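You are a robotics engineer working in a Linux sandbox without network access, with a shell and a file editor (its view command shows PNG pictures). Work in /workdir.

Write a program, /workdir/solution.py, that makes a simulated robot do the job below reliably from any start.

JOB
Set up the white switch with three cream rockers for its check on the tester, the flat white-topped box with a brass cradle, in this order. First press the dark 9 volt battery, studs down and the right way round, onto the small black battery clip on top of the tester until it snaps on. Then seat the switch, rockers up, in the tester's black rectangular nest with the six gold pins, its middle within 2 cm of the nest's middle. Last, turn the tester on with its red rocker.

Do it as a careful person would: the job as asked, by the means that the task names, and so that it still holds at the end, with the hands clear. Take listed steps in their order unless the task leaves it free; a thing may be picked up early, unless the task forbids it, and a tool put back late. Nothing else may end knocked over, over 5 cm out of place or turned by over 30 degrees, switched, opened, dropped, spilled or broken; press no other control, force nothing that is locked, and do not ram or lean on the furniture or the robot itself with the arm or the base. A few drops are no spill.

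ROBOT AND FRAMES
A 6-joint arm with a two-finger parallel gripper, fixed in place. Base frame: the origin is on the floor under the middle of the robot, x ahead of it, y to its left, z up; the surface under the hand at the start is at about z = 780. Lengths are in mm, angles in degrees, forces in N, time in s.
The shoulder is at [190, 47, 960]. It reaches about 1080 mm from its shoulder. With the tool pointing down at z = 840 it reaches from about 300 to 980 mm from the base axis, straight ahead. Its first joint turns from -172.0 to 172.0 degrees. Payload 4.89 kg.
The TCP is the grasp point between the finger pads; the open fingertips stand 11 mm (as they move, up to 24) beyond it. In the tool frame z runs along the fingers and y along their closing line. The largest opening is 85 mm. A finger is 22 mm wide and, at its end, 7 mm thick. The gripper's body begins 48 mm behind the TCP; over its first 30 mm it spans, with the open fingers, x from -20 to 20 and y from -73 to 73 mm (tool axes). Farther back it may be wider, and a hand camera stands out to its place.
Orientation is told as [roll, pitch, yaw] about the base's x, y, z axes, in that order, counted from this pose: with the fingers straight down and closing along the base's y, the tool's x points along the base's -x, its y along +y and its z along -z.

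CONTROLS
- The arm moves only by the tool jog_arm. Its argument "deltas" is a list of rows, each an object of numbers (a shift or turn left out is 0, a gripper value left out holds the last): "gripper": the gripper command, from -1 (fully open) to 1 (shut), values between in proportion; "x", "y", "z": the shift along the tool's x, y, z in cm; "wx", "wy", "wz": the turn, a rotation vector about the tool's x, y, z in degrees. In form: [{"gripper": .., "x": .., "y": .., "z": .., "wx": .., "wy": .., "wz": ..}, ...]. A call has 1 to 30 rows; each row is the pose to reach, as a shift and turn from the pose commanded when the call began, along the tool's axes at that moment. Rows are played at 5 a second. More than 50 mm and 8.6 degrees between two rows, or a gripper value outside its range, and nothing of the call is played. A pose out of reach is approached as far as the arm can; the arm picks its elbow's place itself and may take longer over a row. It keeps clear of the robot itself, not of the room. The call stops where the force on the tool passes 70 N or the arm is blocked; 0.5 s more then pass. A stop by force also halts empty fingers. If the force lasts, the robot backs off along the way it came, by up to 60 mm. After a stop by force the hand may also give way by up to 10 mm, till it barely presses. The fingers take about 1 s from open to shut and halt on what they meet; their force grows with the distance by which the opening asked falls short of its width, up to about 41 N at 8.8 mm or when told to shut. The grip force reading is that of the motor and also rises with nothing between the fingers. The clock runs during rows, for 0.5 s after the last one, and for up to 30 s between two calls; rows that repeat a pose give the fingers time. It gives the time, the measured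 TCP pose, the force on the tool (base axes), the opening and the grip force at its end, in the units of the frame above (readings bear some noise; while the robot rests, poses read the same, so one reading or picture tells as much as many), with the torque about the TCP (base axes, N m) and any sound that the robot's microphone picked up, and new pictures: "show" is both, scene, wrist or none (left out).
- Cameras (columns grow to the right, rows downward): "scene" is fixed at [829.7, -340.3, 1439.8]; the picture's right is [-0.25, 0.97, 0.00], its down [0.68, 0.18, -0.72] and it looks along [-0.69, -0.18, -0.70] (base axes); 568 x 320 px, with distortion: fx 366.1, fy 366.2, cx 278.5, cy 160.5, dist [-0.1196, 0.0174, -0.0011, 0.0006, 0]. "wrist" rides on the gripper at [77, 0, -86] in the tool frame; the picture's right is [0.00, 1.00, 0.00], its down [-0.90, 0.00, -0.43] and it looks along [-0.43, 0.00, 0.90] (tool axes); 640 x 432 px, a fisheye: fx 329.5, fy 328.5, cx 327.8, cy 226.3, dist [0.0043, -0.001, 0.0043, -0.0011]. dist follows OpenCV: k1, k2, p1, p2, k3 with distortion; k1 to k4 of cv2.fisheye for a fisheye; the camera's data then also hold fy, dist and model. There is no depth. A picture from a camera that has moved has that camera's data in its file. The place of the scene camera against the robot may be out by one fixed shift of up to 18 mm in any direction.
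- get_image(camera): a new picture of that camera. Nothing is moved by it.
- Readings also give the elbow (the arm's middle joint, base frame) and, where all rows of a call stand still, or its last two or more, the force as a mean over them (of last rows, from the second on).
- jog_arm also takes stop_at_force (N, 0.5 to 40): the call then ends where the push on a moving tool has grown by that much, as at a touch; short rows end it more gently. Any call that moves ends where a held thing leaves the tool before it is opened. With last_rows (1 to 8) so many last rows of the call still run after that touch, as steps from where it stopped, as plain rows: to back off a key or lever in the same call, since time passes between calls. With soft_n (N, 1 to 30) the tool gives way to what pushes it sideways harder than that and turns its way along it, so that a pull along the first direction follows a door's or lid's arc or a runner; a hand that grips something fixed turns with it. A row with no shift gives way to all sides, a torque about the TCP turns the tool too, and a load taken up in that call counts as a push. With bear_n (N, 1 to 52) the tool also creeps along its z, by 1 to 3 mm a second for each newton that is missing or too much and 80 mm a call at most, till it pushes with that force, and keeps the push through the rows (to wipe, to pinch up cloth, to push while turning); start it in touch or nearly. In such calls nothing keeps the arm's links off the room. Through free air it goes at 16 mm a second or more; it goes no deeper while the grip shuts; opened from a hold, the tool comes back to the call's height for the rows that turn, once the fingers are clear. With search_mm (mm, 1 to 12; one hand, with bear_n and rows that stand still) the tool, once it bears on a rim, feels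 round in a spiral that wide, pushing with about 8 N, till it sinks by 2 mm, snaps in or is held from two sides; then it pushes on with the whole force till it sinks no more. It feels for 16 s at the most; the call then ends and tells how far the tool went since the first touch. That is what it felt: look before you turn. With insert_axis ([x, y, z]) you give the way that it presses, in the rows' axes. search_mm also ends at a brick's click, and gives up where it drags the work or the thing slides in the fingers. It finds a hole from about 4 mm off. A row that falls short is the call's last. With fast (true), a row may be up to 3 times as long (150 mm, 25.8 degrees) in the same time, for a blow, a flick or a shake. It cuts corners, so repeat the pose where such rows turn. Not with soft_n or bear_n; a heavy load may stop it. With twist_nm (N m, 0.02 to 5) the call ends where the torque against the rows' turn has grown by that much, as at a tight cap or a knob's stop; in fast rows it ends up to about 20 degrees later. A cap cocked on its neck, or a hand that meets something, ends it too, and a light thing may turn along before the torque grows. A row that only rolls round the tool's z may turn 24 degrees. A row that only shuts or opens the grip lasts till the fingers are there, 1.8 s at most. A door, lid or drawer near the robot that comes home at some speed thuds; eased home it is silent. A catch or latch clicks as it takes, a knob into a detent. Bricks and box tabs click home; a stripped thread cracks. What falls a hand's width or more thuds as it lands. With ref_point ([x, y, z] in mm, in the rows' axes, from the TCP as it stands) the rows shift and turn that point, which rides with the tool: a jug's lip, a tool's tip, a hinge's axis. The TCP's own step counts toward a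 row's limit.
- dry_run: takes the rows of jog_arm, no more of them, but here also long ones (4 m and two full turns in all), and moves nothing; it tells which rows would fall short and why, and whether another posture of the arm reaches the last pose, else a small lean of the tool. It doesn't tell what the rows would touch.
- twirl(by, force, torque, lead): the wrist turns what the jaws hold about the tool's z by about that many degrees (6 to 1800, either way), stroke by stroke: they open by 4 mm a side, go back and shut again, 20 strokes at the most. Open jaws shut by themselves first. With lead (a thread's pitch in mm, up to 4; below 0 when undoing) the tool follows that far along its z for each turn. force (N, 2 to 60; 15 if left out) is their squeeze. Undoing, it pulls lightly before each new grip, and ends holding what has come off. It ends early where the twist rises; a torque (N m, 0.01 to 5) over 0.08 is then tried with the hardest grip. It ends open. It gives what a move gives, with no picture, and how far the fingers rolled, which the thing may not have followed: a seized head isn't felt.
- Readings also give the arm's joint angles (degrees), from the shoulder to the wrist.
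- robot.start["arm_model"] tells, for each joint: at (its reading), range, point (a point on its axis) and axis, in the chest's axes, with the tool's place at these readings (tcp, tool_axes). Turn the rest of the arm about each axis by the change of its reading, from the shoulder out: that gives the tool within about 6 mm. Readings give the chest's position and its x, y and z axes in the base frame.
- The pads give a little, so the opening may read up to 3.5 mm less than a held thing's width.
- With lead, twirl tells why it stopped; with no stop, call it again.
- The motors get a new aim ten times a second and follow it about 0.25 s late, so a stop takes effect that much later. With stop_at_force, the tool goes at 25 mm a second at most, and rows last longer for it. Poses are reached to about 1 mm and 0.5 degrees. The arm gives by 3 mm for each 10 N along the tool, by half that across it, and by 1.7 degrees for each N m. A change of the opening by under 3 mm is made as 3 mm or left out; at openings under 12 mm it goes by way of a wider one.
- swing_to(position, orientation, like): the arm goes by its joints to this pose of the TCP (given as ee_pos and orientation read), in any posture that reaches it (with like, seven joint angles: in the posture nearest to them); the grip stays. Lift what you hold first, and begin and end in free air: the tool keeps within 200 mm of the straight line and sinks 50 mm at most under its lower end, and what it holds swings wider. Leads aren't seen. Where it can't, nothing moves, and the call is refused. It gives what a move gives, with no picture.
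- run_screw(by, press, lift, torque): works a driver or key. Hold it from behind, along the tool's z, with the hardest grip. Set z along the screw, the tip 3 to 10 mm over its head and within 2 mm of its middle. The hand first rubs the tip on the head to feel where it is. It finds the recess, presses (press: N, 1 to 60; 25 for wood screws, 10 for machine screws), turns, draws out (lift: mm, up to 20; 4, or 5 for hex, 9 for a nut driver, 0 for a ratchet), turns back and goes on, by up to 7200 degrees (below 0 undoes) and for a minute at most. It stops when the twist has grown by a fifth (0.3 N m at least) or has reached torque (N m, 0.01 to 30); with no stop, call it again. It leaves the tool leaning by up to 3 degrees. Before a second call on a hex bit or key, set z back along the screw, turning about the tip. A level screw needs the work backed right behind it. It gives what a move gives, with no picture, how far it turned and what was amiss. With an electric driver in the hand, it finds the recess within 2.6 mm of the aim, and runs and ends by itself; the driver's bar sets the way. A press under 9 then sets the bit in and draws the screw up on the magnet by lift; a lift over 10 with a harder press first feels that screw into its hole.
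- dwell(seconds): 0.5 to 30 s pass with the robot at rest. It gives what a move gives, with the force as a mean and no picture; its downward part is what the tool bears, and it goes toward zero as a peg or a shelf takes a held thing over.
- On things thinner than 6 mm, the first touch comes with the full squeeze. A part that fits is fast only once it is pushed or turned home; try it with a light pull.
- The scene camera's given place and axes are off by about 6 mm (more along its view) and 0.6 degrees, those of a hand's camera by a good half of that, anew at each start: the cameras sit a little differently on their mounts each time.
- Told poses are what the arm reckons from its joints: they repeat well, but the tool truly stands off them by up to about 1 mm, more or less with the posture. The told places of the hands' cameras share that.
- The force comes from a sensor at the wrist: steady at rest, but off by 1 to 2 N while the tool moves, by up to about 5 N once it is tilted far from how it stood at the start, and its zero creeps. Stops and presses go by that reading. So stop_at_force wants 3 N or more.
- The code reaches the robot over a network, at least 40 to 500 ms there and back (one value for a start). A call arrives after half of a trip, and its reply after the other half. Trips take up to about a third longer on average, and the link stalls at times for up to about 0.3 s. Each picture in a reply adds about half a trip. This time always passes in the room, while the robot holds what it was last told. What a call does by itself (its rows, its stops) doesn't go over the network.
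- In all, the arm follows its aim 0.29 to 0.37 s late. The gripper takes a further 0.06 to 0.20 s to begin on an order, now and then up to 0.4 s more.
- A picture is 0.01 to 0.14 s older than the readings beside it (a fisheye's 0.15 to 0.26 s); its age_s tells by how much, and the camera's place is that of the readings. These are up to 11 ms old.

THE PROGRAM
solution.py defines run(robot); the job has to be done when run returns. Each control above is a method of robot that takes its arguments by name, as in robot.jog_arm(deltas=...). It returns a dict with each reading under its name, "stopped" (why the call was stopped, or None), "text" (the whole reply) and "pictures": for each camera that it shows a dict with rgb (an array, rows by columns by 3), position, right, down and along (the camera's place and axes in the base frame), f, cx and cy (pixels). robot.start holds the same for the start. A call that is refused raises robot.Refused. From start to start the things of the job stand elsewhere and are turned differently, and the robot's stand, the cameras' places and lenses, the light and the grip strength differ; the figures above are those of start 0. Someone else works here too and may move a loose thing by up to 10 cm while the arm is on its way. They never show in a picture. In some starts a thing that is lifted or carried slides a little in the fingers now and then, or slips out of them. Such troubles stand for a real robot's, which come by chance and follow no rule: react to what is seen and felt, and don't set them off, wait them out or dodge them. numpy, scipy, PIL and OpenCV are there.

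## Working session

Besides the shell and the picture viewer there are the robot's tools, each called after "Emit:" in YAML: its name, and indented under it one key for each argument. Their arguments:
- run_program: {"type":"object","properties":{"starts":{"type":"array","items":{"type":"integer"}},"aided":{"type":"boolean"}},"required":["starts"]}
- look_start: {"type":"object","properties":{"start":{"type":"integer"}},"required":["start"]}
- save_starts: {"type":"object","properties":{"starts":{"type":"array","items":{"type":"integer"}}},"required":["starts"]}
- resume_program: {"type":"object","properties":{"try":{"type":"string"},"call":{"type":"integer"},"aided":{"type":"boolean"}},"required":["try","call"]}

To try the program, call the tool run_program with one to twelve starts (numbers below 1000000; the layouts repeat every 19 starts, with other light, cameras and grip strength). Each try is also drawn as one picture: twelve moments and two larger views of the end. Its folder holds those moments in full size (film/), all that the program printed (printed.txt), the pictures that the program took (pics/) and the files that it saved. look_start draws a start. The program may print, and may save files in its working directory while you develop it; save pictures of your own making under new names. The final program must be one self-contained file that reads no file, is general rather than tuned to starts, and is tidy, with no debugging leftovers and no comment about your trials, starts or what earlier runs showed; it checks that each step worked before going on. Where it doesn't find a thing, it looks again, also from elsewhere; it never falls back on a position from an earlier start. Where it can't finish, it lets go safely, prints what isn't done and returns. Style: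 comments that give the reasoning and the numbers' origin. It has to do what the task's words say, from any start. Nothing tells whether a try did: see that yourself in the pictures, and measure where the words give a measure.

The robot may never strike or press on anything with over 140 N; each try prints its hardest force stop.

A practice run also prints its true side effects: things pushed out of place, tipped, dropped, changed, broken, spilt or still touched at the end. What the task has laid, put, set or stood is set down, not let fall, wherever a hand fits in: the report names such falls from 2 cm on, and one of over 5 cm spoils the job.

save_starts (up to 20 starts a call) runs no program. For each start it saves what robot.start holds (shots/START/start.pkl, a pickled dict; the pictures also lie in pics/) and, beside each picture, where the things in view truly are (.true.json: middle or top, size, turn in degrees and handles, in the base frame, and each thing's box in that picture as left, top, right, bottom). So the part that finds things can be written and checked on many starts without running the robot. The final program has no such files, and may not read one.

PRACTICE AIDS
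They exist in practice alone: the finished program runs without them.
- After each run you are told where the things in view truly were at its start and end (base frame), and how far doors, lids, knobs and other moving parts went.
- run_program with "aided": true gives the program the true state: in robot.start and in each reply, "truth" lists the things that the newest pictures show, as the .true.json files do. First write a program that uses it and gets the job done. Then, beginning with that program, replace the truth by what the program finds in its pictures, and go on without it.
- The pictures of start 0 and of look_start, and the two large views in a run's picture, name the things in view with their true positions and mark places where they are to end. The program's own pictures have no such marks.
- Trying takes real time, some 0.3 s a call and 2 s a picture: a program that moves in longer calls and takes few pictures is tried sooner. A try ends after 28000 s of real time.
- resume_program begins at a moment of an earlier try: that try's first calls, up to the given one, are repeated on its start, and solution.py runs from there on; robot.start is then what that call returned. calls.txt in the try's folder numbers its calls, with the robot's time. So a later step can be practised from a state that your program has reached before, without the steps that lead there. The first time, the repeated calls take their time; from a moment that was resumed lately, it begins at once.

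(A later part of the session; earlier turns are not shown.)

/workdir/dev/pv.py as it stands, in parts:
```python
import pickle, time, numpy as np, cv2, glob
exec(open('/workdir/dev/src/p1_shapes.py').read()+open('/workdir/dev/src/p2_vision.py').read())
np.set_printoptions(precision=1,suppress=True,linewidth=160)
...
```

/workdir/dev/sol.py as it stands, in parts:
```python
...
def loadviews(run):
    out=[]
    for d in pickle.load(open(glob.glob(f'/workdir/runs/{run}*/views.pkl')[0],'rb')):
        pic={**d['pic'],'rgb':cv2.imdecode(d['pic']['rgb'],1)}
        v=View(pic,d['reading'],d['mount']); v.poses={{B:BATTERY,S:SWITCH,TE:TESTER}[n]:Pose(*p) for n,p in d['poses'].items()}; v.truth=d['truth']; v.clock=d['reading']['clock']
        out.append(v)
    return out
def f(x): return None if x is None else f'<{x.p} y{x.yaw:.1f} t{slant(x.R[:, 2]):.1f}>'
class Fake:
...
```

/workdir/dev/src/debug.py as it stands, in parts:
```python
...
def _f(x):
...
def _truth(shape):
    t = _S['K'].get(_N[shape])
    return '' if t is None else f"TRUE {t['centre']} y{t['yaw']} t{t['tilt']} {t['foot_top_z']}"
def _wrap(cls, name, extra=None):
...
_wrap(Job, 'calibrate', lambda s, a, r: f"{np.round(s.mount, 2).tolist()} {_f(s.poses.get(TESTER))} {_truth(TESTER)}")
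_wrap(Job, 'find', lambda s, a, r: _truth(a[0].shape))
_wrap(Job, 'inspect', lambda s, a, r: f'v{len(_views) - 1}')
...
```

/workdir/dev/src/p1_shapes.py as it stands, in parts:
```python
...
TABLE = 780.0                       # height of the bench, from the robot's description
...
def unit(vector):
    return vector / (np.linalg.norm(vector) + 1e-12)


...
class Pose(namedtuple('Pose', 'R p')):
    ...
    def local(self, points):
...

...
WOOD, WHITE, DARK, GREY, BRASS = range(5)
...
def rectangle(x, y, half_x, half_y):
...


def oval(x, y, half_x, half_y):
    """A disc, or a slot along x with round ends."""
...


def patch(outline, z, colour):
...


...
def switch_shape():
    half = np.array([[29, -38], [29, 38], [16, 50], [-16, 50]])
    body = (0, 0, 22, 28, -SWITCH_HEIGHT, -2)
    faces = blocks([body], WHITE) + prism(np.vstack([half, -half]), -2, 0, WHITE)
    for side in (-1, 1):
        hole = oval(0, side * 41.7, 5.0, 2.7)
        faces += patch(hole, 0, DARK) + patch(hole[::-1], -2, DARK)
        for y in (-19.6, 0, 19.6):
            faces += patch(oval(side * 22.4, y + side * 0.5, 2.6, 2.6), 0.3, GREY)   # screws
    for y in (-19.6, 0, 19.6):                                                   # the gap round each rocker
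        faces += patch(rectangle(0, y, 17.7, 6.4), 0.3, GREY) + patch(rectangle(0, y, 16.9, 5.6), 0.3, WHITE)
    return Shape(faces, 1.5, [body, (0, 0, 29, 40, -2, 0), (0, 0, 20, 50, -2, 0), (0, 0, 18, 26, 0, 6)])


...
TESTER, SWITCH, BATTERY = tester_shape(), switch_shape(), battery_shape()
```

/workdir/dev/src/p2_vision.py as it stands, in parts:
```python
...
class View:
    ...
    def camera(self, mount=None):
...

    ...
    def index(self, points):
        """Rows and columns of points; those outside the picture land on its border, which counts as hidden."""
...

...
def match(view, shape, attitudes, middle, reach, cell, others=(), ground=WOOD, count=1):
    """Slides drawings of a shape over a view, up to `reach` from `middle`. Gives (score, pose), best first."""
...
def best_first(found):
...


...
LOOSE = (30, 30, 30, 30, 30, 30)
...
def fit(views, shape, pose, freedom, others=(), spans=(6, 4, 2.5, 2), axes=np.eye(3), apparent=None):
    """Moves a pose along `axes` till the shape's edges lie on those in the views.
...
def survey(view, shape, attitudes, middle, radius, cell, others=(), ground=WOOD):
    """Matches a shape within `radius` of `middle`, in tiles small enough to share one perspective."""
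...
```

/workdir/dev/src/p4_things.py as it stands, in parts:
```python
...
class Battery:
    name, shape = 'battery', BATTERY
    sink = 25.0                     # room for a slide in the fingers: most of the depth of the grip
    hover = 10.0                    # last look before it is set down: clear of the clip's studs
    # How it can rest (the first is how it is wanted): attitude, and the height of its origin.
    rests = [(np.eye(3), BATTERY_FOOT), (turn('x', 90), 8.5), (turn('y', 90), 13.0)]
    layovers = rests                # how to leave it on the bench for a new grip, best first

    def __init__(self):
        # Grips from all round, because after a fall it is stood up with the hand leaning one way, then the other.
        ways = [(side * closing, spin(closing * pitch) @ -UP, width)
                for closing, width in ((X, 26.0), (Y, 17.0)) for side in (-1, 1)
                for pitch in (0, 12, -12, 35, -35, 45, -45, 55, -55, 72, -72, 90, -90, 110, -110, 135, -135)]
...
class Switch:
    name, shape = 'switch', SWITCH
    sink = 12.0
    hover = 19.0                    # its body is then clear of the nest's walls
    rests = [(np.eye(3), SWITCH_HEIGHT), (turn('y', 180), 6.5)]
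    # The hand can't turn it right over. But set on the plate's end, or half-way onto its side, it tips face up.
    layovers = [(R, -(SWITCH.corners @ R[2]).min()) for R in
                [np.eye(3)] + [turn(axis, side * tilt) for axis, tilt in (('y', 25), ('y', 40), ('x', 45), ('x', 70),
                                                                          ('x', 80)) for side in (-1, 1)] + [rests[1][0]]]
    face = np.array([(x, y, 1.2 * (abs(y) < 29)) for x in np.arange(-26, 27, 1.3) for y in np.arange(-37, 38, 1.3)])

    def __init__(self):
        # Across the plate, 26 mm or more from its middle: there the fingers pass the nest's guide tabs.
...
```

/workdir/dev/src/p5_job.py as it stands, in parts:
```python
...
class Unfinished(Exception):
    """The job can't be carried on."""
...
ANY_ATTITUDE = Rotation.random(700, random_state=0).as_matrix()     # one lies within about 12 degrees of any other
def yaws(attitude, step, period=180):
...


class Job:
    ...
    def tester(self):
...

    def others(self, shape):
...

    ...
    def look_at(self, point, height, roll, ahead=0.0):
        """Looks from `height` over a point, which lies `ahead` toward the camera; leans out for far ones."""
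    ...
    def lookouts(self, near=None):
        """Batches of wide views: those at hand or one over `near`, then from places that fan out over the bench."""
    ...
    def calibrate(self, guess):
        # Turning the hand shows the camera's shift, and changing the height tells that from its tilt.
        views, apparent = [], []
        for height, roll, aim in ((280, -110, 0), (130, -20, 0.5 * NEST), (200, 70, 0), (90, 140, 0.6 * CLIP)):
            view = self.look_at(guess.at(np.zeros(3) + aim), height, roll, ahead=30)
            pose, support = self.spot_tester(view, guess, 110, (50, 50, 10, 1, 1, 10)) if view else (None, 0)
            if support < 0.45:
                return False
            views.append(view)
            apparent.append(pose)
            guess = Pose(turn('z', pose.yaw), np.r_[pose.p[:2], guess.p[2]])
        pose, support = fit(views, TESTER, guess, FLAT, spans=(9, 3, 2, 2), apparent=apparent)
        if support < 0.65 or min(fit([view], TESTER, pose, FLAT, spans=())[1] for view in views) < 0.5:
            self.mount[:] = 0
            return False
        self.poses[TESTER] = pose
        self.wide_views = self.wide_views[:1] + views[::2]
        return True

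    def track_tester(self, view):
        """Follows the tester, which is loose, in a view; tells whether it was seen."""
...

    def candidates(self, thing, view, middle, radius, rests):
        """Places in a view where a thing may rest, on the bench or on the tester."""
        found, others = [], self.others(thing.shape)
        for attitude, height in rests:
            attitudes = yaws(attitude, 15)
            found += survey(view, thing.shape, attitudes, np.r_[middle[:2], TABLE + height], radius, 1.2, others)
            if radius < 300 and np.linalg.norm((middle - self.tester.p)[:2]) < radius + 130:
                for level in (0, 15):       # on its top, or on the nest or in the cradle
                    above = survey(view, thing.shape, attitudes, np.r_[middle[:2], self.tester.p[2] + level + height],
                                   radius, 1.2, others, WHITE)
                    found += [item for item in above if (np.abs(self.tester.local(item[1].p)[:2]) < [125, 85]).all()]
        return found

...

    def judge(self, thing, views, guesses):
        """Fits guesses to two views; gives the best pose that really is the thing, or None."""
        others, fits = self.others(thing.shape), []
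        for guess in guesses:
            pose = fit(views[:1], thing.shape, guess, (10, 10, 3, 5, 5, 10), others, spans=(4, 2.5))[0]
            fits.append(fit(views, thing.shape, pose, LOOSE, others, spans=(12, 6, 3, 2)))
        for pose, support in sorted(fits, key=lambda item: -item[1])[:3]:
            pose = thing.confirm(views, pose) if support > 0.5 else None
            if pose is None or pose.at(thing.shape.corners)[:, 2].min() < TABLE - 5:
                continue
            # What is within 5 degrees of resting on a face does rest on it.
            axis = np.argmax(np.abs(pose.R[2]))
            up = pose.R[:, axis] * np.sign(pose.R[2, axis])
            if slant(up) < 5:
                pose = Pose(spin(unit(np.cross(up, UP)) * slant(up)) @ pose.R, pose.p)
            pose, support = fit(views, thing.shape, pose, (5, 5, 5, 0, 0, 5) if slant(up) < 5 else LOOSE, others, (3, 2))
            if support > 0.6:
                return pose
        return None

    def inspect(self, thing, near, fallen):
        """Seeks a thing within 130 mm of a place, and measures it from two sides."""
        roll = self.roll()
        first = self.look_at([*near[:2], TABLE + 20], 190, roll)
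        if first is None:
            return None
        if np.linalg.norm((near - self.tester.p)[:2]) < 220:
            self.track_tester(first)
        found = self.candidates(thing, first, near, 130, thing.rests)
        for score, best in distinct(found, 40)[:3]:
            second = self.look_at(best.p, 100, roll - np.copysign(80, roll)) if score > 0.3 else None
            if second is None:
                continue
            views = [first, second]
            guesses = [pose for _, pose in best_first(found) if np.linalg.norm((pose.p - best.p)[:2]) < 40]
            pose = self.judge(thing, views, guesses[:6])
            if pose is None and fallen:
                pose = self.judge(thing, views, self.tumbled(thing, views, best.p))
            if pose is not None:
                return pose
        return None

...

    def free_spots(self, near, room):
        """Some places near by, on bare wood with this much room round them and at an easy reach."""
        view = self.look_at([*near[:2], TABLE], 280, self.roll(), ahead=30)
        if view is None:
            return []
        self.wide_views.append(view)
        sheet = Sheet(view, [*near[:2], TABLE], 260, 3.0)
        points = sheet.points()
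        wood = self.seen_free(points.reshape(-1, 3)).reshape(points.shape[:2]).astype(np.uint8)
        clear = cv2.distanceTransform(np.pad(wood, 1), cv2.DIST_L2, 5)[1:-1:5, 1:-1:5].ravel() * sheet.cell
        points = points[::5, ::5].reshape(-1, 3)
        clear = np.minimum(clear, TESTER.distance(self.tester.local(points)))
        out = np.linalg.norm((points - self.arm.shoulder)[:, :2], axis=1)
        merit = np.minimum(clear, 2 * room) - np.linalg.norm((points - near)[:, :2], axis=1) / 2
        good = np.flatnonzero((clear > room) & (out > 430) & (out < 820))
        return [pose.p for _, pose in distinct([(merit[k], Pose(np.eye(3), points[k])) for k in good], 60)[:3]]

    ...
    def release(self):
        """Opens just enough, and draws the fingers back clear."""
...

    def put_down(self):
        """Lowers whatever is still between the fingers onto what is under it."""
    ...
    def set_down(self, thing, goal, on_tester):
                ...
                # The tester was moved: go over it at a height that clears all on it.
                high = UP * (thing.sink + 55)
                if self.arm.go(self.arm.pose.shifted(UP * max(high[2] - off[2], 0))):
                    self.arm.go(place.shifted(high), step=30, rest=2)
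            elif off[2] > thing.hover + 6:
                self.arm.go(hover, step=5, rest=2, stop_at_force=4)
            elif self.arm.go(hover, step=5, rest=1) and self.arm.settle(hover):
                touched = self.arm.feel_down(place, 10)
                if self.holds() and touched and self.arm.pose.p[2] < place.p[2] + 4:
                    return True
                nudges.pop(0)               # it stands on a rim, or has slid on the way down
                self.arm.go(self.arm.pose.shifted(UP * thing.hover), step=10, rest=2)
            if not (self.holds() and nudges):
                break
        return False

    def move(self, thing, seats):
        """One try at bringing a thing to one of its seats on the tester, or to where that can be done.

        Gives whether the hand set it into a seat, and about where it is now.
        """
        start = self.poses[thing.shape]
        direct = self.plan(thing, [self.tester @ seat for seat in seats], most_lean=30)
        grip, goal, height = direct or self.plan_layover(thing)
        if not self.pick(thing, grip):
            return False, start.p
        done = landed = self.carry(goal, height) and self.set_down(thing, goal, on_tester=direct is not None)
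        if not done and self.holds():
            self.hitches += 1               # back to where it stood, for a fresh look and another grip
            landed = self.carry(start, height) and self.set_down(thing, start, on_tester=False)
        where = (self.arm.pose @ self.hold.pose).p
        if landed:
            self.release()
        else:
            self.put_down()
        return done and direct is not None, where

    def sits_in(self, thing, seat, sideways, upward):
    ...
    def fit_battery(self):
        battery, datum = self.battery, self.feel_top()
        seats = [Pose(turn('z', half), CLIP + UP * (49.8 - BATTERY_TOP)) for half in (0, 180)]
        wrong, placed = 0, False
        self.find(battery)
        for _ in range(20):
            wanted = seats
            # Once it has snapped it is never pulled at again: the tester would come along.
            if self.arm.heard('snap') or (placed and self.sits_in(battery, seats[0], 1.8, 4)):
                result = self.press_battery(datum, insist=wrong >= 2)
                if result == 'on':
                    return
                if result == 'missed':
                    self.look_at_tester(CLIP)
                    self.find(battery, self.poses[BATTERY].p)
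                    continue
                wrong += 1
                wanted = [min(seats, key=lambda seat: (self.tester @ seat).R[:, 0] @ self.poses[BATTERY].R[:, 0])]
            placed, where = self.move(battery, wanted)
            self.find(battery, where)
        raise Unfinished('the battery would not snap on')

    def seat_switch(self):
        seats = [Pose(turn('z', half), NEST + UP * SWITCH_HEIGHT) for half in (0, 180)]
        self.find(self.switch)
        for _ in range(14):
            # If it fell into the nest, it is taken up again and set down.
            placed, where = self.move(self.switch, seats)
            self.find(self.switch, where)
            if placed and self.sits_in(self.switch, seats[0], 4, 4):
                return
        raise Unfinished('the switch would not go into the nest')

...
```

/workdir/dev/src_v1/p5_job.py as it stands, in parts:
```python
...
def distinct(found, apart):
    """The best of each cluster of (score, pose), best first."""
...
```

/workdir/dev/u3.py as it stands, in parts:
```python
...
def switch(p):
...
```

View /workdir/dev/a.png

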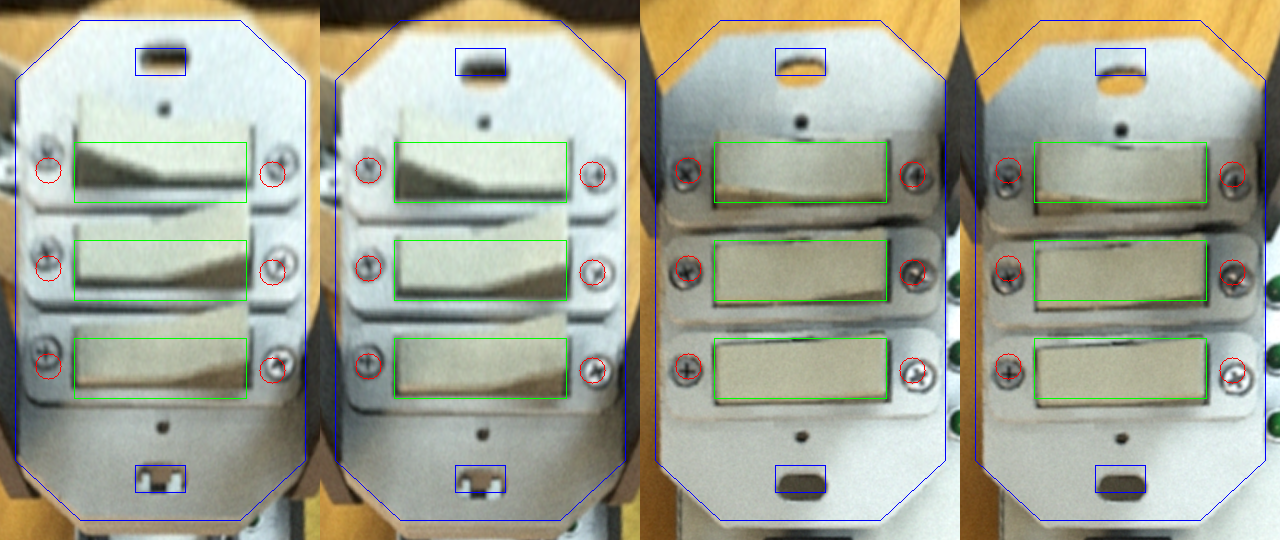

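```bash
cd /workdir/dev && cat > ed.py <<'EOF'
def edit(p, pairs):
    p='/workdir/dev/src/'+p; s=open(p).read()
    for a,b in pairs:
        assert s.count(a)==1, (p,a,s.count(a))
        s=s.replace(a,b)
    open(p,'w').write(s)
def between(p,a,b,new):
    p='/workdir/dev/src/'+p; s=open(p).read()
    i=s.index(a); j=s.index(b,i) if b else len(s); open(p,'w').write(s[:i]+new+s[j:])
EOF
python - <<'EOF'
from ed import *
edit('p1_shapes.py',[
("faces += patch(hole, 0, DARK) + patch(hole[::-1], -2, DARK)","faces += patch(hole, 0, DARK) + patch(hole[::-1], -2, DARK) + patch(oval(0, side * 31.8, 1.3, 1.3), 0, DARK)"),
("2.6, 2.6), 0.3, GREY)","2.6, 2.6), 1.8, GREY)"),
("faces += patch(rectangle(0, y, 17.7, 6.4), 0.3, GREY) + patch(rectangle(0, y, 16.9, 5.6), 0.3, WHITE)","faces += patch(rectangle(0, y, 17.7, 6.4), 1.5, GREY) + patch(rectangle(0, y, 16.9, 5.6), 1.5, WHITE)"),
])
edit('p4_things.py',[
("""    name, shape = 'battery', BATTERY
""","""    name, shape = 'battery', BATTERY
    white = False
    yaw_step = 15                   # of the search: its corners then stay within 3 mm of a drawing's
"""),
("""    name, shape = 'switch', SWITCH
""","""    name, shape = 'switch', SWITCH
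    white = True
    yaw_step = 7.5
"""),
])
between('p5_job.py',"    def candidates(self","    def judge(self",'''    def backdrop(self, thing):
        """What to allow for in matching a thing on the tester: the things to discount, and the ground's colour.

        The battery is easily mixed up with the tester's dark parts; the switch hides them, and shows only against them.
        """
        return ((), GREY) if thing.white else (self.others(thing.shape), WHITE)

    def candidates(self, thing, view, middle, radius, rests):
        """Places in a view where a thing may rest, on the bench or on the tester."""
        found, close = [], radius < 300
        for attitude, height in rests:
            attitudes = yaws(attitude, thing.yaw_step if close else 15)
            found += survey(view, thing.shape, attitudes, np.r_[middle[:2], TABLE + height], radius, 1.2,
                            self.others(thing.shape))
            if close and np.linalg.norm((middle - self.tester.p)[:2]) < radius + 130:
                for level in (0, 15):       # on its top, or on the nest or in the cradle
                    above = survey(view, thing.shape, attitudes, np.r_[middle[:2], self.tester.p[2] + level + height],
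                                   radius, 1.2, *self.backdrop(thing))
                    found += [item for item in above if (np.abs(self.tester.local(item[1].p)[:2]) < [125, 85]).all()]
        return found

    def tumbled(self, thing, views, place):
        """Guesses for a thing that leans on something near a place, at any angle and at an unknown height."""
        shape, backdrop = thing.shape, self.backdrop(thing)
        cell = np.abs(shape.corners).max() / 22
        found = [match(views[0], shape, [R], place, 12 * cell, cell, *backdrop)[0] for R in ANY_ATTITUDE]
        guesses = []
        for _, guess in best_first(found)[:20]:
            pose, support = fit(views[:1], shape, guess, (10, 10, 3, 15, 15, 15), self.others(shape), (8, 5, 3, 2))
            ray = unit(pose.p - views[0].camera().p)
            score, pose = best_first([match(views[1], shape, [pose.R], pose.p + ray * depth, 3, cell, *backdrop)[0]
                                      for depth in range(-44, 45, 4)])[0]
            guesses.append((score + support, pose))
        return [pose for _, pose in best_first(guesses)[:8]]

''')
between('p5_job.py',"    def inspect(self","    def free_spots(self",'''    def inspect(self, thing, place, last):
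        """Seeks a thing within 130 mm of a place, and measures it from two sides. `last` is where the hand left it."""
        roll, nearby = self.roll(), last is not None and np.linalg.norm((place - last.p)[:2]) < 250
        first = self.look_at([*place[:2], TABLE + 20], 190, roll)
        if first is None:
            return None
        if np.linalg.norm((place - self.tester.p)[:2]) < 220:
            self.track_tester(first)

        def clusters():
            if nearby and fit([first], thing.shape, last, (5, 5, 2, 2, 2, 5), self.others(thing.shape))[1] > 0.5:
                yield [last]
            found = self.candidates(thing, first, place, 130, thing.rests)
            for score, best in distinct(found, 40)[:3]:
                if score > 0.25:
                    yield [pose for _, pose in best_first(found) if np.linalg.norm((pose.p - best.p)[:2]) < 40][:6]

        for guesses in clusters():
            second = self.look_at(guesses[0].p, 100, roll - np.copysign(80, roll))
            pose = second and self.judge(thing, [first, second], guesses)
            if second and not pose and nearby:
                pose = self.judge(thing, [first, second], self.tumbled(thing, [first, second], guesses[0].p))
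            if pose:
                return pose
        return None

    def places(self, thing, last):
        """Where to seek a thing, in order: where it was left or lost, then wherever wide views suggest."""
        if last is not None:
            yield last.p
            if np.linalg.norm((last.p - self.tester.p)[:2]) < 220:
                yield self.tester.p
        for views in self.lookouts(last and last.p):
            rests = thing.rests[:1] if views is self.wide_views else thing.rests
            found = [item for view in views for item in self.candidates(thing, view, self.arm.shoulder, 1000, rests)]
            yield from (pose.p for score, pose in distinct(found, 90)[:3] if score > 0.45)

    def find(self, thing):
        last = self.poses.pop(thing.shape, None)
        for place in self.places(thing, last):
            pose = self.inspect(thing, place, last)
            if pose:
                self.poses[thing.shape] = pose
                return
        raise Unfinished(f'the {thing.name} was not found')

''')
edit('p5_job.py',[
("""        Gives whether the hand set it into a seat, and about where it is now.
        \"\"\"""","""        Tells whether the hand set it into a seat.
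        \"\"\""""),
("            return False, start.p\n","            return False\n"),
("        where = (self.arm.pose @ self.hold.pose).p\n","        if not landed:\n            self.poses[thing.shape] = self.arm.pose @ self.hold.pose\n"),
("""        if not landed:
            self.poses[thing.shape] = self.arm.pose @ self.hold.pose
        if landed:
            self.release()
        else:
            self.put_down()
        return done and direct is not None, where""","""        if landed:
            self.release()
        else:
            self.poses[thing.shape] = self.arm.pose @ self.hold.pose
            self.put_down()
        return done and direct is not None"""),
("""place.p[2] + 4:
                    return True""","""place.p[2] + 4:
                    self.poses[thing.shape] = goal
                    return True"""),
("self.find(battery, self.poses[BATTERY].p)","self.find(battery)"),
("""            placed, where = self.move(battery, wanted)
            self.find(battery, where)""","""            placed = self.move(battery, wanted)
            self.find(battery)"""),
("""            placed, where = self.move(self.switch, seats)
            self.find(self.switch, where)""","""            placed = self.move(self.switch, seats)
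            self.find(self.switch)"""),
])
edit('debug.py',[("_wrap(Job, 'find', lambda s, a, r: _truth(a[0].shape))","_wrap(Job, 'find', lambda s, a, r: _f(s.poses[a[0].shape]) + _truth(a[0].shape))")])
EOF
./build.sh src/debug.py; cat > x1.py <<'EOF'
from sol import *
J=Job(Fake())
V=loadviews('013'); J.poses=dict(V[28].poses)
t=time.time(); found=J.candidates(J.switch,V[28],np.array([402.8,-649.7,863.7]),130,J.switch.rests); print(time.time()-t)
for sc,b in distinct(found,40)[:3]: print(round(sc,2),f(b))
b=distinct(found,40)[0][1]
gs=[pose for _, pose in best_first(found) if np.linalg.norm((pose.p - b.p)[:2]) < 40][:6]
print(f(J.judge(J.switch,[V[28],V[31]],gs)))
t=time.time(); g=J.tumbled(J.switch,[V[28],V[31]],b.p); print([f(x) for x in g[:3]],time.time()-t); print(f(J.judge(J.switch,[V[28],V[31]],g)),time.time()-t)
P=V[54].poses[SWITCH]; o=J.others(SWITCH); print(f(P))
print([ (f(r[0]),r[1]) for r in (fit([V[52]],SWITCH,P,(5,5,2,2,2,5),o),fit([V[52],V[53]],SWITCH,P,LOOSE,o))])
EOF
python x1.py
```

```text
1405 ../solution.py
7.984304904937744
0.43 <[ 401.6 -648.5  839.5] y67.5 t0.0>
0.35 <[ 463.7 -520.4  822.5] y-37.5 t180.0>
0.31 <[ 522.5 -567.2  822.5] y-22.5 t180.0>
<[ 400.8 -647.7  845.9] y67.5 t13.7>
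['<[ 403.  -653.4  838.8] y-114.0 t164.5>', '<[ 403.  -653.4  838.8] y66.0 t164.5>', '<[ 399.6 -652.6  842.1] y-112.6 t13.9>'] 3.476076126098633
<[ 400.8 -647.7  845.9] y-112.5 t13.8> 3.9981651306152344
<[ 402.  -649.6  839.8] y66.1 t0.0>
[('<[ 401.9 -649.6  840.1] y66.0 t3.0>', np.float64(0.8428571428571429)), ('<[ 402.  -649.4  839.5] y66.1 t0.8>', np.float64(0.8033707865168539))]
```

Emit:
run_program:
  starts: [0,2,5,8,9,11]
  aided: true

```text
start 0: the program ran to its end; ended at 175 s after 88 calls; force stops 0; side effects: none; picture: runs/014_start0/film.png
truly, at the start (base frame, mm): continuity tester middle [385.0, -480.0, 810.0], turned -140.0 degrees; white triple switch middle [322.0, -699.0, 792.0], turned 177.0 degrees; tester nest top [443.0, -440.0, 816.0], turned -140.0 degrees; tester power switch middle [290.0, -498.0, 819.0], turned to -7.0 degrees (shut -7.0, open 7.0); 9 volt battery middle [200.0, -530.0, 803.0], turned 180.0 degrees; white switch third rocker middle [323.0, -680.0, 804.0], turned to 7.0 degrees (shut -7.0, open 7.0); white switch second rocker middle [322.0, -699.0, 804.0], turned to 7.0 degrees (shut -7.0, open 7.0); white switch first rocker middle [321.0, -718.0, 804.0], turned to -7.0 degrees (shut -7.0, open 7.0)
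truly, at the end (base frame, mm): continuity tester middle [385.0, -480.0, 810.0], turned -140.0 degrees; white triple switch middle [443.0, -441.0, 828.0], turned -139.0 degrees; tester nest top [443.0, -440.0, 816.0], turned -140.0 degrees; tester power switch middle [290.0, -498.0, 819.0], turned to 7.0 degrees (shut -7.0, open 7.0); white switch second rocker middle [443.0, -441.0, 840.0], turned to 7.0 degrees (shut -7.0, open 7.0); white switch third rocker middle [431.0, -426.0, 840.0], turned to 7.0 degrees (shut -7.0, open 7.0); white switch first rocker middle [456.0, -456.0, 840.0], turned to -7.0 degrees (shut -7.0, open 7.0); 9 volt battery middle [345.0, -568.0, 841.0], turned -138.0 degrees; earth terminal screw middle [506.0, -728.0, 809.0], turned to 0.0 degrees (shut 0.0, open 540.0); live terminal screw middle [498.0, -740.0, 809.0], turned to 0.0 degrees (shut 0.0, open 540.0); neutral terminal screw middle [516.0, -738.0, 809.0], turned to 0.0 degrees (shut 0.0, open 540.0); cream surface socket middle [508.0, -749.0, 800.0], turned -174.0 degrees; lamp terminal screw middle [509.0, -763.0, 809.0], turned to 0.0 degrees (shut 0.0, open 540.0); feed terminal screw middle [519.0, -762.0, 809.0], turned to 0.0 degrees (shut 0.0, open 540.0); single-stripped white lead middle [187.0, -765.0, 782.0], turned 102.0 degrees; clear-handled screwdriver middle [145.0, -784.0, 788.0], turned -73.0 degrees
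truly, parts that move: tester power switch turns from -7 (shut) to 7 (open) degrees: -7 at the start, -7 to 7 on the way, 7 at the end; white switch third rocker turns from -7 (shut) to 7 (open) degrees: 7 at the start, 7 to 7 on the way, 7 at the end; white switch second rocker turns from -7 (shut) to 7 (open) degrees: 7 at the start, 7 to 7 on the way, 7 at the end; white switch first rocker turns from -7 (shut) to 7 (open) degrees: -7 at the start, -7 to -7 on the way, -7 at the end; pliers handle turns from 0 (shut) to 30 (open) degrees: 0 at the start, 0 to 0 on the way, 0 at the end; sprung contact pin slides from 0 (shut) to 2 (open) mm: -0 at the start, -0 to -0 on the way, -0 at the end; earth terminal screw turns from 0 (shut) to 540 (open) degrees: 0 at the start, 0 to 0 on the way, 0 at the end; live terminal screw turns from 0 (shut) to 540 (open) degrees: 0 at the start, 0 to 0 on the way, 0 at the end
Done: find the tester
Done: snap the battery onto the clip
Done: seat the switch in the nest
Done: turn the tester on

start 2: the program ran to its end; ended at 226 s after 119 calls; force stops 0; side effects: none; picture: runs/014_start2/film.png
truly, at the start (base frame, mm): continuity tester middle [598.0, -529.0, 810.0], turned -24.0 degrees; white triple switch middle [333.0, -751.0, 792.0], turned 177.0 degrees; tester nest top [537.0, -493.0, 816.0], turned -24.0 degrees; tester power switch middle [655.0, -607.0, 819.0], turned to -7.0 degrees (shut -7.0, open 7.0); 9 volt battery middle [250.0, -480.0, 803.0], turned 180.0 degrees; white switch third rocker middle [334.0, -732.0, 804.0], turned to 7.0 degrees (shut -7.0, open 7.0); single-stripped white lead middle [237.0, -715.0, 782.0], turned 102.0 degrees; clear-handled screwdriver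 middle [195.0, -734.0, 788.0], turned -73.0 degrees; white switch second rocker middle [333.0, -751.0, 804.0], turned to 7.0 degrees (shut -7.0, open 7.0); white switch first rocker middle [332.0, -770.0, 804.0], turned to -7.0 degrees (shut -7.0, open 7.0); single-stripped blue lead middle [220.0, -762.0, 782.0], turned 89.0 degrees; cream surface socket middle [558.0, -699.0, 800.0], turned -174.0 degrees; half-stripped blue wire middle [189.0, -796.0, 782.0], turned 94.0 degrees; hooked white wire middle [274.0, -811.0, 782.0], turned 29.0 degrees; blue insulation offcut middle [52.0, -701.0, 782.0], turned 46.0 degrees; copper snippet middle [64.0, -722.0, 781.0], turned 41.0 degrees
truly, at the end (base frame, mm): continuity tester middle [598.0, -529.0, 810.0], turned -24.0 degrees; white triple switch middle [538.0, -493.0, 828.0], turned 156.0 degrees; tester nest top [538.0, -493.0, 816.0], turned -24.0 degrees; tester power switch middle [656.0, -606.0, 819.0], turned to 7.0 degrees (shut -7.0, open 7.0); white switch second rocker middle [538.0, -493.0, 840.0], turned to 7.0 degrees (shut -7.0, open 7.0); white switch first rocker middle [530.0, -510.0, 840.0], turned to -7.0 degrees (shut -7.0, open 7.0); white switch third rocker middle [546.0, -475.0, 840.0], turned to 7.0 degrees (shut -7.0, open 7.0); 9 volt battery middle [695.0, -527.0, 841.0], turned -23.0 degrees; cream surface socket middle [558.0, -699.0, 800.0], turned -174.0 degrees; tall blue housing middle [885.0, -615.0, 812.0], turned 166.0 degrees; white triple socket middle [598.0, -863.0, 800.0], turned 173.0 degrees
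truly, parts that move: tester power switch turns from -7 (shut) to 7 (open) degrees: -7 at the start, -7 to 7 on the way, 7 at the end; white switch third rocker turns from -7 (shut) to 7 (open) degrees: 7 at the start, 7 to 7 on the way, 7 at the end; white switch second rocker turns from -7 (shut) to 7 (open) degrees: 7 at the start, 7 to 7 on the way, 7 at the end; white switch first rocker turns from -7 (shut) to 7 (open) degrees: -7 at the start, -7 to -7 on the way, -7 at the end; pliers handle turns from 0 (shut) to 30 (open) degrees: 0 at the start, 0 to 0 on the way, 0 at the end; sprung contact pin slides from 0 (shut) to 2 (open) mm: -0 at the start, -0 to -0 on the way, -0 at the end; earth terminal screw turns from 0 (shut) to 540 (open) degrees: 0 at the start, 0 to 0 on the way, 0 at the end; neutral terminal screw turns from 0 (shut) to 540 (open) degrees: 0 at the start, 0 to 0 on the way, 0 at the end
Done: find the tester
Done: snap the battery onto the clip
Done: seat the switch in the nest
Done: turn the tester on

start 5: the program ran to its end; ended at 203 s after 105 calls; force stops 0; side effects: none; picture: runs/014_start5/film.png
truly, at the start (base frame, mm): continuity tester middle [355.0, -557.0, 810.0], turned 111.0 degrees; white triple switch middle [298.0, -788.0, 792.0], turned 177.0 degrees; tester nest top [373.0, -625.0, 816.0], turned 111.0 degrees; tester power switch middle [370.0, -462.0, 819.0], turned to -7.0 degrees (shut -7.0, open 7.0); 9 volt battery middle [200.0, -530.0, 803.0], turned 180.0 degrees
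truly, at the end (base frame, mm): continuity tester middle [355.0, -557.0, 810.0], turned 111.0 degrees; white triple switch middle [373.0, -626.0, 828.0], turned 111.0 degrees; tester nest top [373.0, -625.0, 816.0], turned 111.0 degrees; tester power switch middle [370.0, -462.0, 819.0], turned to 7.0 degrees (shut -7.0, open 7.0); white switch second rocker middle [373.0, -626.0, 840.0], turned to 7.0 degrees (shut -7.0, open 7.0); white switch third rocker middle [391.0, -619.0, 840.0], turned to 7.0 degrees (shut -7.0, open 7.0); white switch first rocker middle [355.0, -633.0, 840.0], turned to -7.0 degrees (shut -7.0, open 7.0); 9 volt battery middle [286.0, -490.0, 841.0], turned 111.0 degrees; cream surface socket middle [508.0, -749.0, 800.0], turned -174.0 degrees; single-stripped white lead middle [187.0, -765.0, 782.0], turned 102.0 degrees; clear-handled screwdriver middle [145.0, -784.0, 788.0], turned -73.0 degrees; single-stripped blue lead middle [170.0, -812.0, 782.0], turned 89.0 degrees; hooked white wire middle [224.0, -861.0, 782.0], turned 29.0 degrees; short green wire middle [313.0, -913.0, 812.0], turned 170.0 degrees; short white wire middle [246.0, -913.0, 829.0], turned -59.0 degrees; short white wire middle [230.0, -909.0, 828.0], turned -143.0 degrees
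truly, parts that move: tester power switch turns from -7 (shut) to 7 (open) degrees: -7 at the start, -7 to 7 on the way, 7 at the end; white switch third rocker turns from -7 (shut) to 7 (open) degrees: 7 at the start, 7 to 7 on the way, 7 at the end; white switch second rocker turns from -7 (shut) to 7 (open) degrees: 7 at the start, 7 to 7 on the way, 7 at the end; white switch first rocker turns from -7 (shut) to 7 (open) degrees: -7 at the start, -7 to -7 on the way, -7 at the end; sprung contact pin slides from 0 (shut) to 2 (open) mm: -0 at the start, -0 to -0 on the way, -0 at the end; pliers handle turns from 0 (shut) to 30 (open) degrees: 0 at the start, 0 to 0 on the way, 0 at the end; live terminal screw turns from 0 (shut) to 540 (open) degrees: 0 at the start, 0 to 0 on the way, 0 at the end; earth terminal screw turns from 0 (shut) to 540 (open) degrees: 0 at the start, 0 to 0 on the way, 0 at the end
Done: find the tester
Done: snap the battery onto the clip
Done: seat the switch in the nest
Done: turn the tester on

start 8: the program ran to its end; ended at 186 s after 89 calls; force stops 0; side effects: none; picture: runs/014_start8/film.png
truly, at the start (base frame, mm): continuity tester middle [436.0, -534.0, 810.0], turned 172.0 degrees; white triple switch middle [45.0, -740.0, 792.0], turned 177.0 degrees; tester nest top [504.0, -551.0, 816.0], turned 172.0 degrees; tester power switch middle [360.0, -475.0, 819.0], turned to -7.0 degrees (shut -7.0, open 7.0); 9 volt battery middle [200.0, -580.0, 803.0], turned 180.0 degrees; white switch third rocker middle [46.0, -721.0, 804.0], turned to 7.0 degrees (shut -7.0, open 7.0); white switch second rocker middle [45.0, -740.0, 804.0], turned to 7.0 degrees (shut -7.0, open 7.0); white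 switch first rocker middle [44.0, -759.0, 804.0], turned to -7.0 degrees (shut -7.0, open 7.0); clear-handled screwdriver middle [145.0, -834.0, 788.0], turned -73.0 degrees; single-stripped white lead middle [187.0, -815.0, 782.0], turned 102.0 degrees; short red wire middle [-66.0, -695.0, 782.0], turned 154.0 degrees
truly, at the end (base frame, mm): continuity tester middle [436.0, -534.0, 810.0], turned 172.0 degrees; white triple switch middle [504.0, -551.0, 828.0], turned 172.0 degrees; tester nest top [504.0, -551.0, 816.0], turned 172.0 degrees; tester power switch middle [360.0, -475.0, 819.0], turned to 7.0 degrees (shut -7.0, open 7.0); white switch second rocker middle [504.0, -551.0, 840.0], turned to 7.0 degrees (shut -7.0, open 7.0); white switch third rocker middle [507.0, -532.0, 840.0], turned to 7.0 degrees (shut -7.0, open 7.0); white switch first rocker middle [502.0, -570.0, 840.0], turned to -7.0 degrees (shut -7.0, open 7.0); 9 volt battery middle [344.0, -562.0, 841.0], turned 173.0 degrees; cream surface socket middle [508.0, -799.0, 800.0], turned -174.0 degrees; single-stripped white lead middle [187.0, -815.0, 782.0], turned 102.0 degrees
truly, parts that move: tester power switch turns from -7 (shut) to 7 (open) degrees: -7 at the start, -7 to 7 on the way, 7 at the end; white switch third rocker turns from -7 (shut) to 7 (open) degrees: 7 at the start, 7 to 7 on the way, 7 at the end; white switch second rocker turns from -7 (shut) to 7 (open) degrees: 7 at the start, 7 to 7 on the way, 7 at the end; white switch first rocker turns from -7 (shut) to 7 (open) degrees: -7 at the start, -7 to -7 on the way, -7 at the end; earth terminal screw turns from 0 (shut) to 540 (open) degrees: 0 at the start, 0 to 0 on the way, 0 at the end; live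 terminal screw turns from 0 (shut) to 540 (open) degrees: 0 at the start, 0 to 0 on the way, 0 at the end; neutral terminal screw turns from 0 (shut) to 540 (open) degrees: 0 at the start, 0 to 0 on the way, 0 at the end; lamp terminal screw turns from 0 (shut) to 540 (open) degrees: 0 at the start, 0 to 0 on the way, 0 at the end
Done: find the tester
Done: snap the battery onto the clip
Done: seat the switch in the nest
Done: turn the tester on

start 9: the program did not end by itself; ended at 236 s after 128 calls; force stops 0; side effects: tester/cap is still touched; picture: runs/014_start9/film.png
truly, at the start (base frame, mm): continuity tester middle [603.0, -512.0, 810.0], turned 107.0 degrees; white triple switch middle [229.0, -652.0, 792.0], turned 177.0 degrees; tester nest top [617.0, -581.0, 816.0], turned 107.0 degrees; tester power switch middle [623.0, -418.0, 819.0], turned to -7.0 degrees (shut -7.0, open 7.0); 9 volt battery middle [250.0, -580.0, 803.0], turned 180.0 degrees
truly, at the end (base frame, mm): continuity tester middle [604.0, -512.0, 810.0], turned 107.0 degrees; white triple switch middle [229.0, -652.0, 792.0], turned 177.0 degrees; tester nest top [617.0, -581.0, 816.0], turned 107.0 degrees; tester power switch middle [624.0, -417.0, 819.0], turned to -7.0 degrees (shut -7.0, open 7.0); 9 volt battery middle [457.0, -594.0, 841.0], turned -135.0 degrees; white switch third rocker middle [230.0, -633.0, 804.0], turned to 7.0 degrees (shut -7.0, open 7.0); white switch second rocker middle [229.0, -652.0, 804.0], turned to 7.0 degrees (shut -7.0, open 7.0); white switch first rocker middle [228.0, -671.0, 804.0], turned to -7.0 degrees (shut -7.0, open 7.0); cream surface socket middle [558.0, -799.0, 800.0], turned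 -174.0 degrees; single-stripped white lead middle [237.0, -815.0, 782.0], turned 102.0 degrees; clear-handled screwdriver middle [195.0, -834.0, 788.0], turned -73.0 degrees; single-stripped blue lead middle [220.0, -862.0, 782.0], turned 89.0 degrees; hooked white wire middle [274.0, -911.0, 782.0], turned 29.0 degrees; half-stripped blue wire middle [189.0, -896.0, 782.0], turned 94.0 degrees; white triple socket middle [598.0, -963.0, 800.0], turned 173.0 degrees
truly, parts that move: tester power switch turns from -7 (shut) to 7 (open) degrees: -7 at the start, -7 to -7 on the way, -7 at the end; white switch third rocker turns from -7 (shut) to 7 (open) degrees: 7 at the start, 7 to 7 on the way, 7 at the end; white switch second rocker turns from -7 (shut) to 7 (open) degrees: 7 at the start, 7 to 7 on the way, 7 at the end; white switch first rocker turns from -7 (shut) to 7 (open) degrees: -7 at the start, -7 to -7 on the way, -7 at the end; pliers handle turns from 0 (shut) to 30 (open) degrees: 0 at the start, 0 to 0 on the way, 0 at the end
Done: find the tester

start 11: the program ran to its end; ended at 327 s after 182 calls; force stops 0; side effects: none; picture: runs/014_start11/film.png
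truly, at the start (base frame, mm): continuity tester middle [334.0, -516.0, 810.0], turned -103.0 degrees; white triple switch middle [425.0, -887.0, 792.0], turned 177.0 degrees; tester nest top [357.0, -450.0, 816.0], turned -103.0 degrees; tester power switch middle [269.0, -587.0, 819.0], turned to -7.0 degrees (shut -7.0, open 7.0); 9 volt battery middle [200.0, -580.0, 803.0], turned 180.0 degrees; clear-handled screwdriver middle [145.0, -834.0, 788.0], turned -73.0 degrees; single-stripped white lead middle [187.0, -815.0, 782.0], turned 102.0 degrees; short red wire middle [-66.0, -695.0, 782.0], turned 154.0 degrees; single-stripped blue lead middle [170.0, -862.0, 782.0], turned 89.0 degrees; blue insulation offcut middle [2.0, -801.0, 782.0], turned 46.0 degrees; copper snippet middle [2.0, -808.0, 781.0], turned -146.0 degrees; copper snippet middle [14.0, -822.0, 781.0], turned 41.0 degrees; orange combination pliers middle [-95.0, -763.0, 789.0], turned -69.0 degrees; red insulation offcut middle [51.0, -856.0, 782.0], turned 52.0 degrees; half-stripped blue wire middle [139.0, -896.0, 782.0], turned 94.0 degrees; red insulation offcut middle [-3.0, -855.0, 782.0], turned 46.0 degrees
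truly, at the end (base frame, mm): continuity tester middle [334.0, -516.0, 810.0], turned -103.0 degrees; white triple switch middle [357.0, -449.0, 828.0], turned -103.0 degrees; tester nest top [357.0, -449.0, 816.0], turned -103.0 degrees; tester power switch middle [269.0, -587.0, 819.0], turned to 7.0 degrees (shut -7.0, open 7.0); white switch second rocker middle [357.0, -449.0, 840.0], turned to 7.0 degrees (shut -7.0, open 7.0); white switch third rocker middle [338.0, -445.0, 840.0], turned to 7.0 degrees (shut -7.0, open 7.0); white switch first rocker middle [376.0, -454.0, 840.0], turned to -7.0 degrees (shut -7.0, open 7.0); 9 volt battery middle [354.0, -610.0, 841.0], turned -102.0 degrees; single-stripped white lead middle [187.0, -815.0, 782.0], turned 102.0 degrees; cream surface socket middle [508.0, -799.0, 800.0], turned -174.0 degrees; clear-handled screwdriver middle [145.0, -834.0, 788.0], turned -73.0 degrees; single-stripped blue lead middle [170.0, -862.0, 782.0], turned 89.0 degrees
truly, parts that move: tester power switch turns from -7 (shut) to 7 (open) degrees: -7 at the start, -7 to 7 on the way, 7 at the end; white switch third rocker turns from -7 (shut) to 7 (open) degrees: 7 at the start, 7 to 7 on the way, 7 at the end; white switch second rocker turns from -7 (shut) to 7 (open) degrees: 7 at the start, 7 to 7 on the way, 7 at the end; white switch first rocker turns from -7 (shut) to 7 (open) degrees: -7 at the start, -7 to -7 on the way, -7 at the end; pliers handle turns from 0 (shut) to 30 (open) degrees: 0 at the start, 0 to 0 on the way, 0 at the end; sprung contact pin slides from 0 (shut) to 2 (open) mm: -0 at the start, -0 to -0 on the way, -0 at the end; lamp terminal screw turns from 0 (shut) to 540 (open) degrees: 0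 at the start, 0 to 0 on the way, 0 at the end; live terminal screw turns from 0 (shut) to 540 (open) degrees: 0 at the start, 0 to 0 on the way, 0 at the end
Done: find the tester
Done: snap the battery onto the clip
Done: seat the switch in the nest
Done: turn the tester on
```

```bash
cd /workdir/runs && ls 014_start9 && cat 014_start9/printed.txt | tail -5; tail -4 014_start9/calls.txt | cut -c1-250; grep -v "bear_n\|track_tester" 014_start9/dbg.txt | cut -c1-230 | tail -60
```

```text
calls.txt
dbg.txt
film
film.png
pics
printed.txt
solution.py
Done: find the tester
125 230.5 s get_image
126 231.8 s jog_arm
127 235.7 s jog_arm
128 235.7 s get_image
 49.2   plan battery -> Plan(w26.0 tcp[ 0.   0.  11.9] a[ 0.  0. -1.] goal<[ 537.2 -440.3  844. ] y107.5 t0.0> h871)  
 60.9   pick battery grip26.0 -> True w26.0 f27.6 
 64.0       jog {} [355.9, -528.5, 882.4] F [-0.3, -0.6, -0.1] w 0.0  stopped in row 6: the held thing left the tool; the commande 
 64.0   carry <[ 537.2 -440.3  844. ] y107.5 t0.0> 871.00 -> False  
 65.7   put_down -> None  
 65.7  move battery -> False  
 76.8      judge [0.87, 0.42, 0.87, 0.44, 0.48, 0.14, 0.7] <[ 319.8 -579.7  789.6] y26.8 t90.0>
 76.8   inspect battery [ 355.9 -528.6  870.7] <[ 355.9 -528.6  870.7] y39.7 t0.5> -> <[ 319.8 -579.7  789.6] y26.8 t90.0> v10 [5.1s]
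 76.8  find battery -> None <[ 319.8 -579.7  789.6] y26.8 t90.0>TRUE [320.0, -579.0, 789.0] y-154.0 t90 [780.0, 797.0] [5.1s]
 76.8   plan battery -> None  
 80.2   free_spots [ 319.8 -579.7  789.6] 41.80 -> ([ 328.8 -585.7  780. ],[ 313.8 -525.7  780. ],[ 373.8 -540.7  780. ])  
 80.2   plan battery -> None  
 80.2   plan battery -> Plan(w46.5 tcp[ 0.  14.6  0. ] a[-0. -1. -0.] goal<[ 373.8 -540.7  788.5] y45.0 t90.0> h817)  [1.5s]
 96.8   pick battery grip46.5 -> True w46.4 f27.5 
 99.7   carry <[ 373.8 -540.7  788.5] y45.0 t90.0> 816.63 -> True  
 99.7    in_hand  view14 -> <[-0.8 -1.1 15.7] y179.8 t90.2> moved <[ 0.2 -1.   1.1] y-1.5 t0.3> world <[ 375.  -541.5  815.9] y44.9 t89.6> TRUE [374.0, -541.0, 816.0] y-135.0 t90 [807.0, 824.0] 
101.9    in_hand  view15 -> <[-0.8 -1.2 15.1] y179.9 t90.2> moved <[ 0.2 -0.5  1.2] y-1.4 t0.2> world <[ 373.6 -541.2  799. ] y44.9 t90.1> TRUE [373.0, -540.0, 798.0] y-135.0 t90 [789.0, 807.0] 
107.3       jog {'stop_at_force': 4} [371.5, -540.3, 804.6] F [0.0, -0.2, 0.1] w 46.4  stopped in row 6: the force on the tool changed by as much a 
107.3   set_down battery <[ 373.8 -540.7  788.5] y45.0 t90.0> -> True  
110.6  move battery -> False  [2.7s]
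117.2      judge [0.73, 0.65] <[ 372.8 -540.1  789.5] y45.0 t90.0>
117.2   inspect battery [ 373.8 -540.7  788.5] <[ 373.8 -540.7  788.5] y45.0 t90.0> -> <[ 372.8 -540.1  789.5] y45.0 t90.0> v17 
117.2  find battery -> None <[ 372.8 -540.1  789.5] y45.0 t90.0>TRUE [372.0, -540.0, 789.0] y-135.0 t90 [780.0, 797.0] 
117.2   plan battery -> None  
120.3   free_spots [ 372.8 -540.1  789.5] 41.80 -> ([ 366.8 -546.1  780. ],[ 426.8 -531.1  780. ],[ 381.8 -486.1  780. ])  
120.3   plan battery -> Plan(w26.0 tcp[ 0.  18.7  7.1] a[ 0.  -0.8 -0.6] goal<[ 426.8 -531.1  804.7] y90.0 t0.0> h838)  
136.9   pick battery grip26.0 -> True w26.0 f27.4 
141.9   carry <[ 426.8 -531.1  804.7] y90.0 t0.0> 837.70 -> True  
141.9    in_hand  view21 -> <[-10.   0.  34.] y-94.7 t137.5> moved <[ -0.   -3.  -20.7] y2.7 t13.0> world <[ 428.7 -531.2  816.1] y92.6 t12.8> TRUE [430.0, -531.0, 804.0] y-86.0 t4 [780.0, 828.0] 
143.7       jog {} [410.9, -531.9, 846.8] F [-1.4, -0.2, 0.5] w 0.0  stopped in row 3: the held thing left the tool; the commande 
143.7   set_down battery <[ 426.8 -531.1  804.7] y90.0 t0.0> -> False  
145.4   put_down -> None  
145.4  move battery -> False  
156.4      judge [0.51, 0.38, 0.5, 0.25, 0.4, 0.32, 0.49] None
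156.4    tumbled battery [ 470.1 -525.2  804.7] -> (<[ 459.1 -522.7  800. ] y-81.7 t112.2>,<[ 463.9 -530.9  767.6] y98.7 t15.2>,<[ 463.9 -530.9  767.8] y-81.3 t15.2>)  [5.1s]
156.4      judge [0.58, 0.3, 0.28, 0.29, 0.4, 0.21, 0.44, 0.46] None
163.6      judge [0.24, 0.25, 0.36, 0.39, 0.35, 0.24] None
163.6    tumbled battery [ 515.5 -471.3  829. ] -> (<[ 517.7 -468.5  827.4] y-68.5 t30.6>,<[ 516.6 -468.1  811.4] y-169.7 t90.7>,<[ 515.7 -466.6  817.4] y-84.7 t131.9>)  [5.7s]
163.6      judge [0.22, 0.13, 0.21, 0.2, 0.4, 0.21, 0.15, 0.36] None
171.6      judge [0.32, 0.35, 0.31, 0.3, 0.41, 0.0] None
171.6    tumbled battery [ 515.1 -475.4  844. ] -> (<[ 516.7 -464.1  820. ] y-65.9 t22.2>,<[ 517.7 -469.4  807.9] y-59.6 t44.6>,<[ 518.3 -472.3  843.9] y-94.9 t78.3>)  [5.5s]
171.6      judge [0.08, 0.14, 0.32, 0.16, 0.04, 0.26, 0.19, 0.19] None
171.6   inspect battery [ 428.1 -532.4  835.8] <[ 428.1 -532.4  835.8] y86.7 t12.7> -> None v25 [23.6s]
188.2      judge [0.86, 0.36, 0.45, 0.12, 0.22, 0.03, 0.73] <[ 461.2 -526.9  790.4] y98.5 t90.0>
188.2   inspect battery [ 602.5 -511.5  816. ] <[ 428.1 -532.4  835.8] y86.7 t12.7> -> <[ 461.2 -526.9  790.4] y98.5 t90.0> v27 [5.1s]
188.2  find battery -> None <[ 461.2 -526.9  790.4] y98.5 t90.0>TRUE [460.0, -527.0, 789.0] y-82.0 t90 [780.0, 797.0] [28.7s]
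188.2   plan battery -> None  
191.6   free_spots [ 461.2 -526.9  790.4] 41.80 -> ([ 440.2 -532.9  780. ],[ 425.2 -472.9  780. ],[ 455.2 -592.9  780. ])  
191.6   plan battery -> Plan(w26.0 tcp[ 0.  16.2 16.2] a[ 0.  -0.7 -0.7] goal<[ 455.2 -592.9  804.7] y90.0 t0.0> h838)  
203.1       jog {'stop_at_force': 5} [488.7, -523.1, 817.9] F [0.0, 0.1, 0.4] w 35.5  stopped in row 3: the force on the tool changed by as much a 
205.2   pick battery grip26.0 -> False w35.5 f0.2 
205.2  move battery -> False  
212.8      judge [0.87, 0.87] <[ 461.9 -527.2  788.4] y98.8 t90.0>
212.8   inspect battery [ 461.2 -526.9  790.4] <[ 461.2 -526.9  790.4] y98.5 t90.0> -> <[ 461.9 -527.2  788.4] y98.8 t90.0> v31 
212.8  find battery -> None <[ 461.9 -527.2  788.4] y98.8 t90.0>TRUE [460.0, -527.0, 789.0] y-82.0 t90 [780.0, 797.0] 
212.8   plan battery -> None  
215.8   free_spots [ 461.9 -527.2  788.4] 41.80 -> ([ 440.9 -533.2  780. ],[ 425.9 -473.2  780. ],[ 455.9 -593.2  780. ])  
215.8   plan battery -> Plan(w26.0 tcp[-0.  22.5 16.5] a[ 0.  -0.7 -0.7] goal<[ 455.9 -593.2  804.7] y45.0 t0.0> h844)  
230.5   pick battery grip26.0 -> True w26.4 f28.1 
235.7   carry <[ 455.9 -593.2  804.7] y45.0 t0.0> 843.70 -> True  
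```

```bash
cd /workdir/runs/014_start9 && ls film | tail -4; ls pics | tail -4; cat pics/$(ls pics | grep json | tail -1) | head -c 700; python - <<'EOF'
import cv2,glob,numpy as np
fs=sorted(glob.glob('film/*'))
im=cv2.imread('film.png'); print(im.shape)
last=cv2.imread(sorted(glob.glob('pics/*wrist.png'))[-1])
h=im.shape[0]; low=im[int(h*0.6):]
low=cv2.resize(low,(1280,int(low.shape[0]*1280/low.shape[1])))
ps=sorted(glob.glob('pics/*wrist.png'))
cv2.imwrite('/workdir/dev/a.png',np.vstack([low,np.hstack([cv2.imread(ps[22]),last])]))
EOF
```

```text
08_142s.png
09_187s.png
10_209s.png
11_236s.png
151_wrist.json
151_wrist.png
155_wrist.json
155_wrist.png
{"position": [358.2, -495.8, 867.6], "right": [0.7032, 0.711, 0.0002], "down": [0.2392, -0.2368, 0.9417], "along": [0.6695, -0.6622, -0.3365], "f": 329.5, "cx": 327.8, "cy": 226.3, "fy": 328.5, "dist": [0.0043, -0.001, 0.0043, -0.0011], "model": "fisheye", "age_s": 0.196}(1000, 1280, 3)
```

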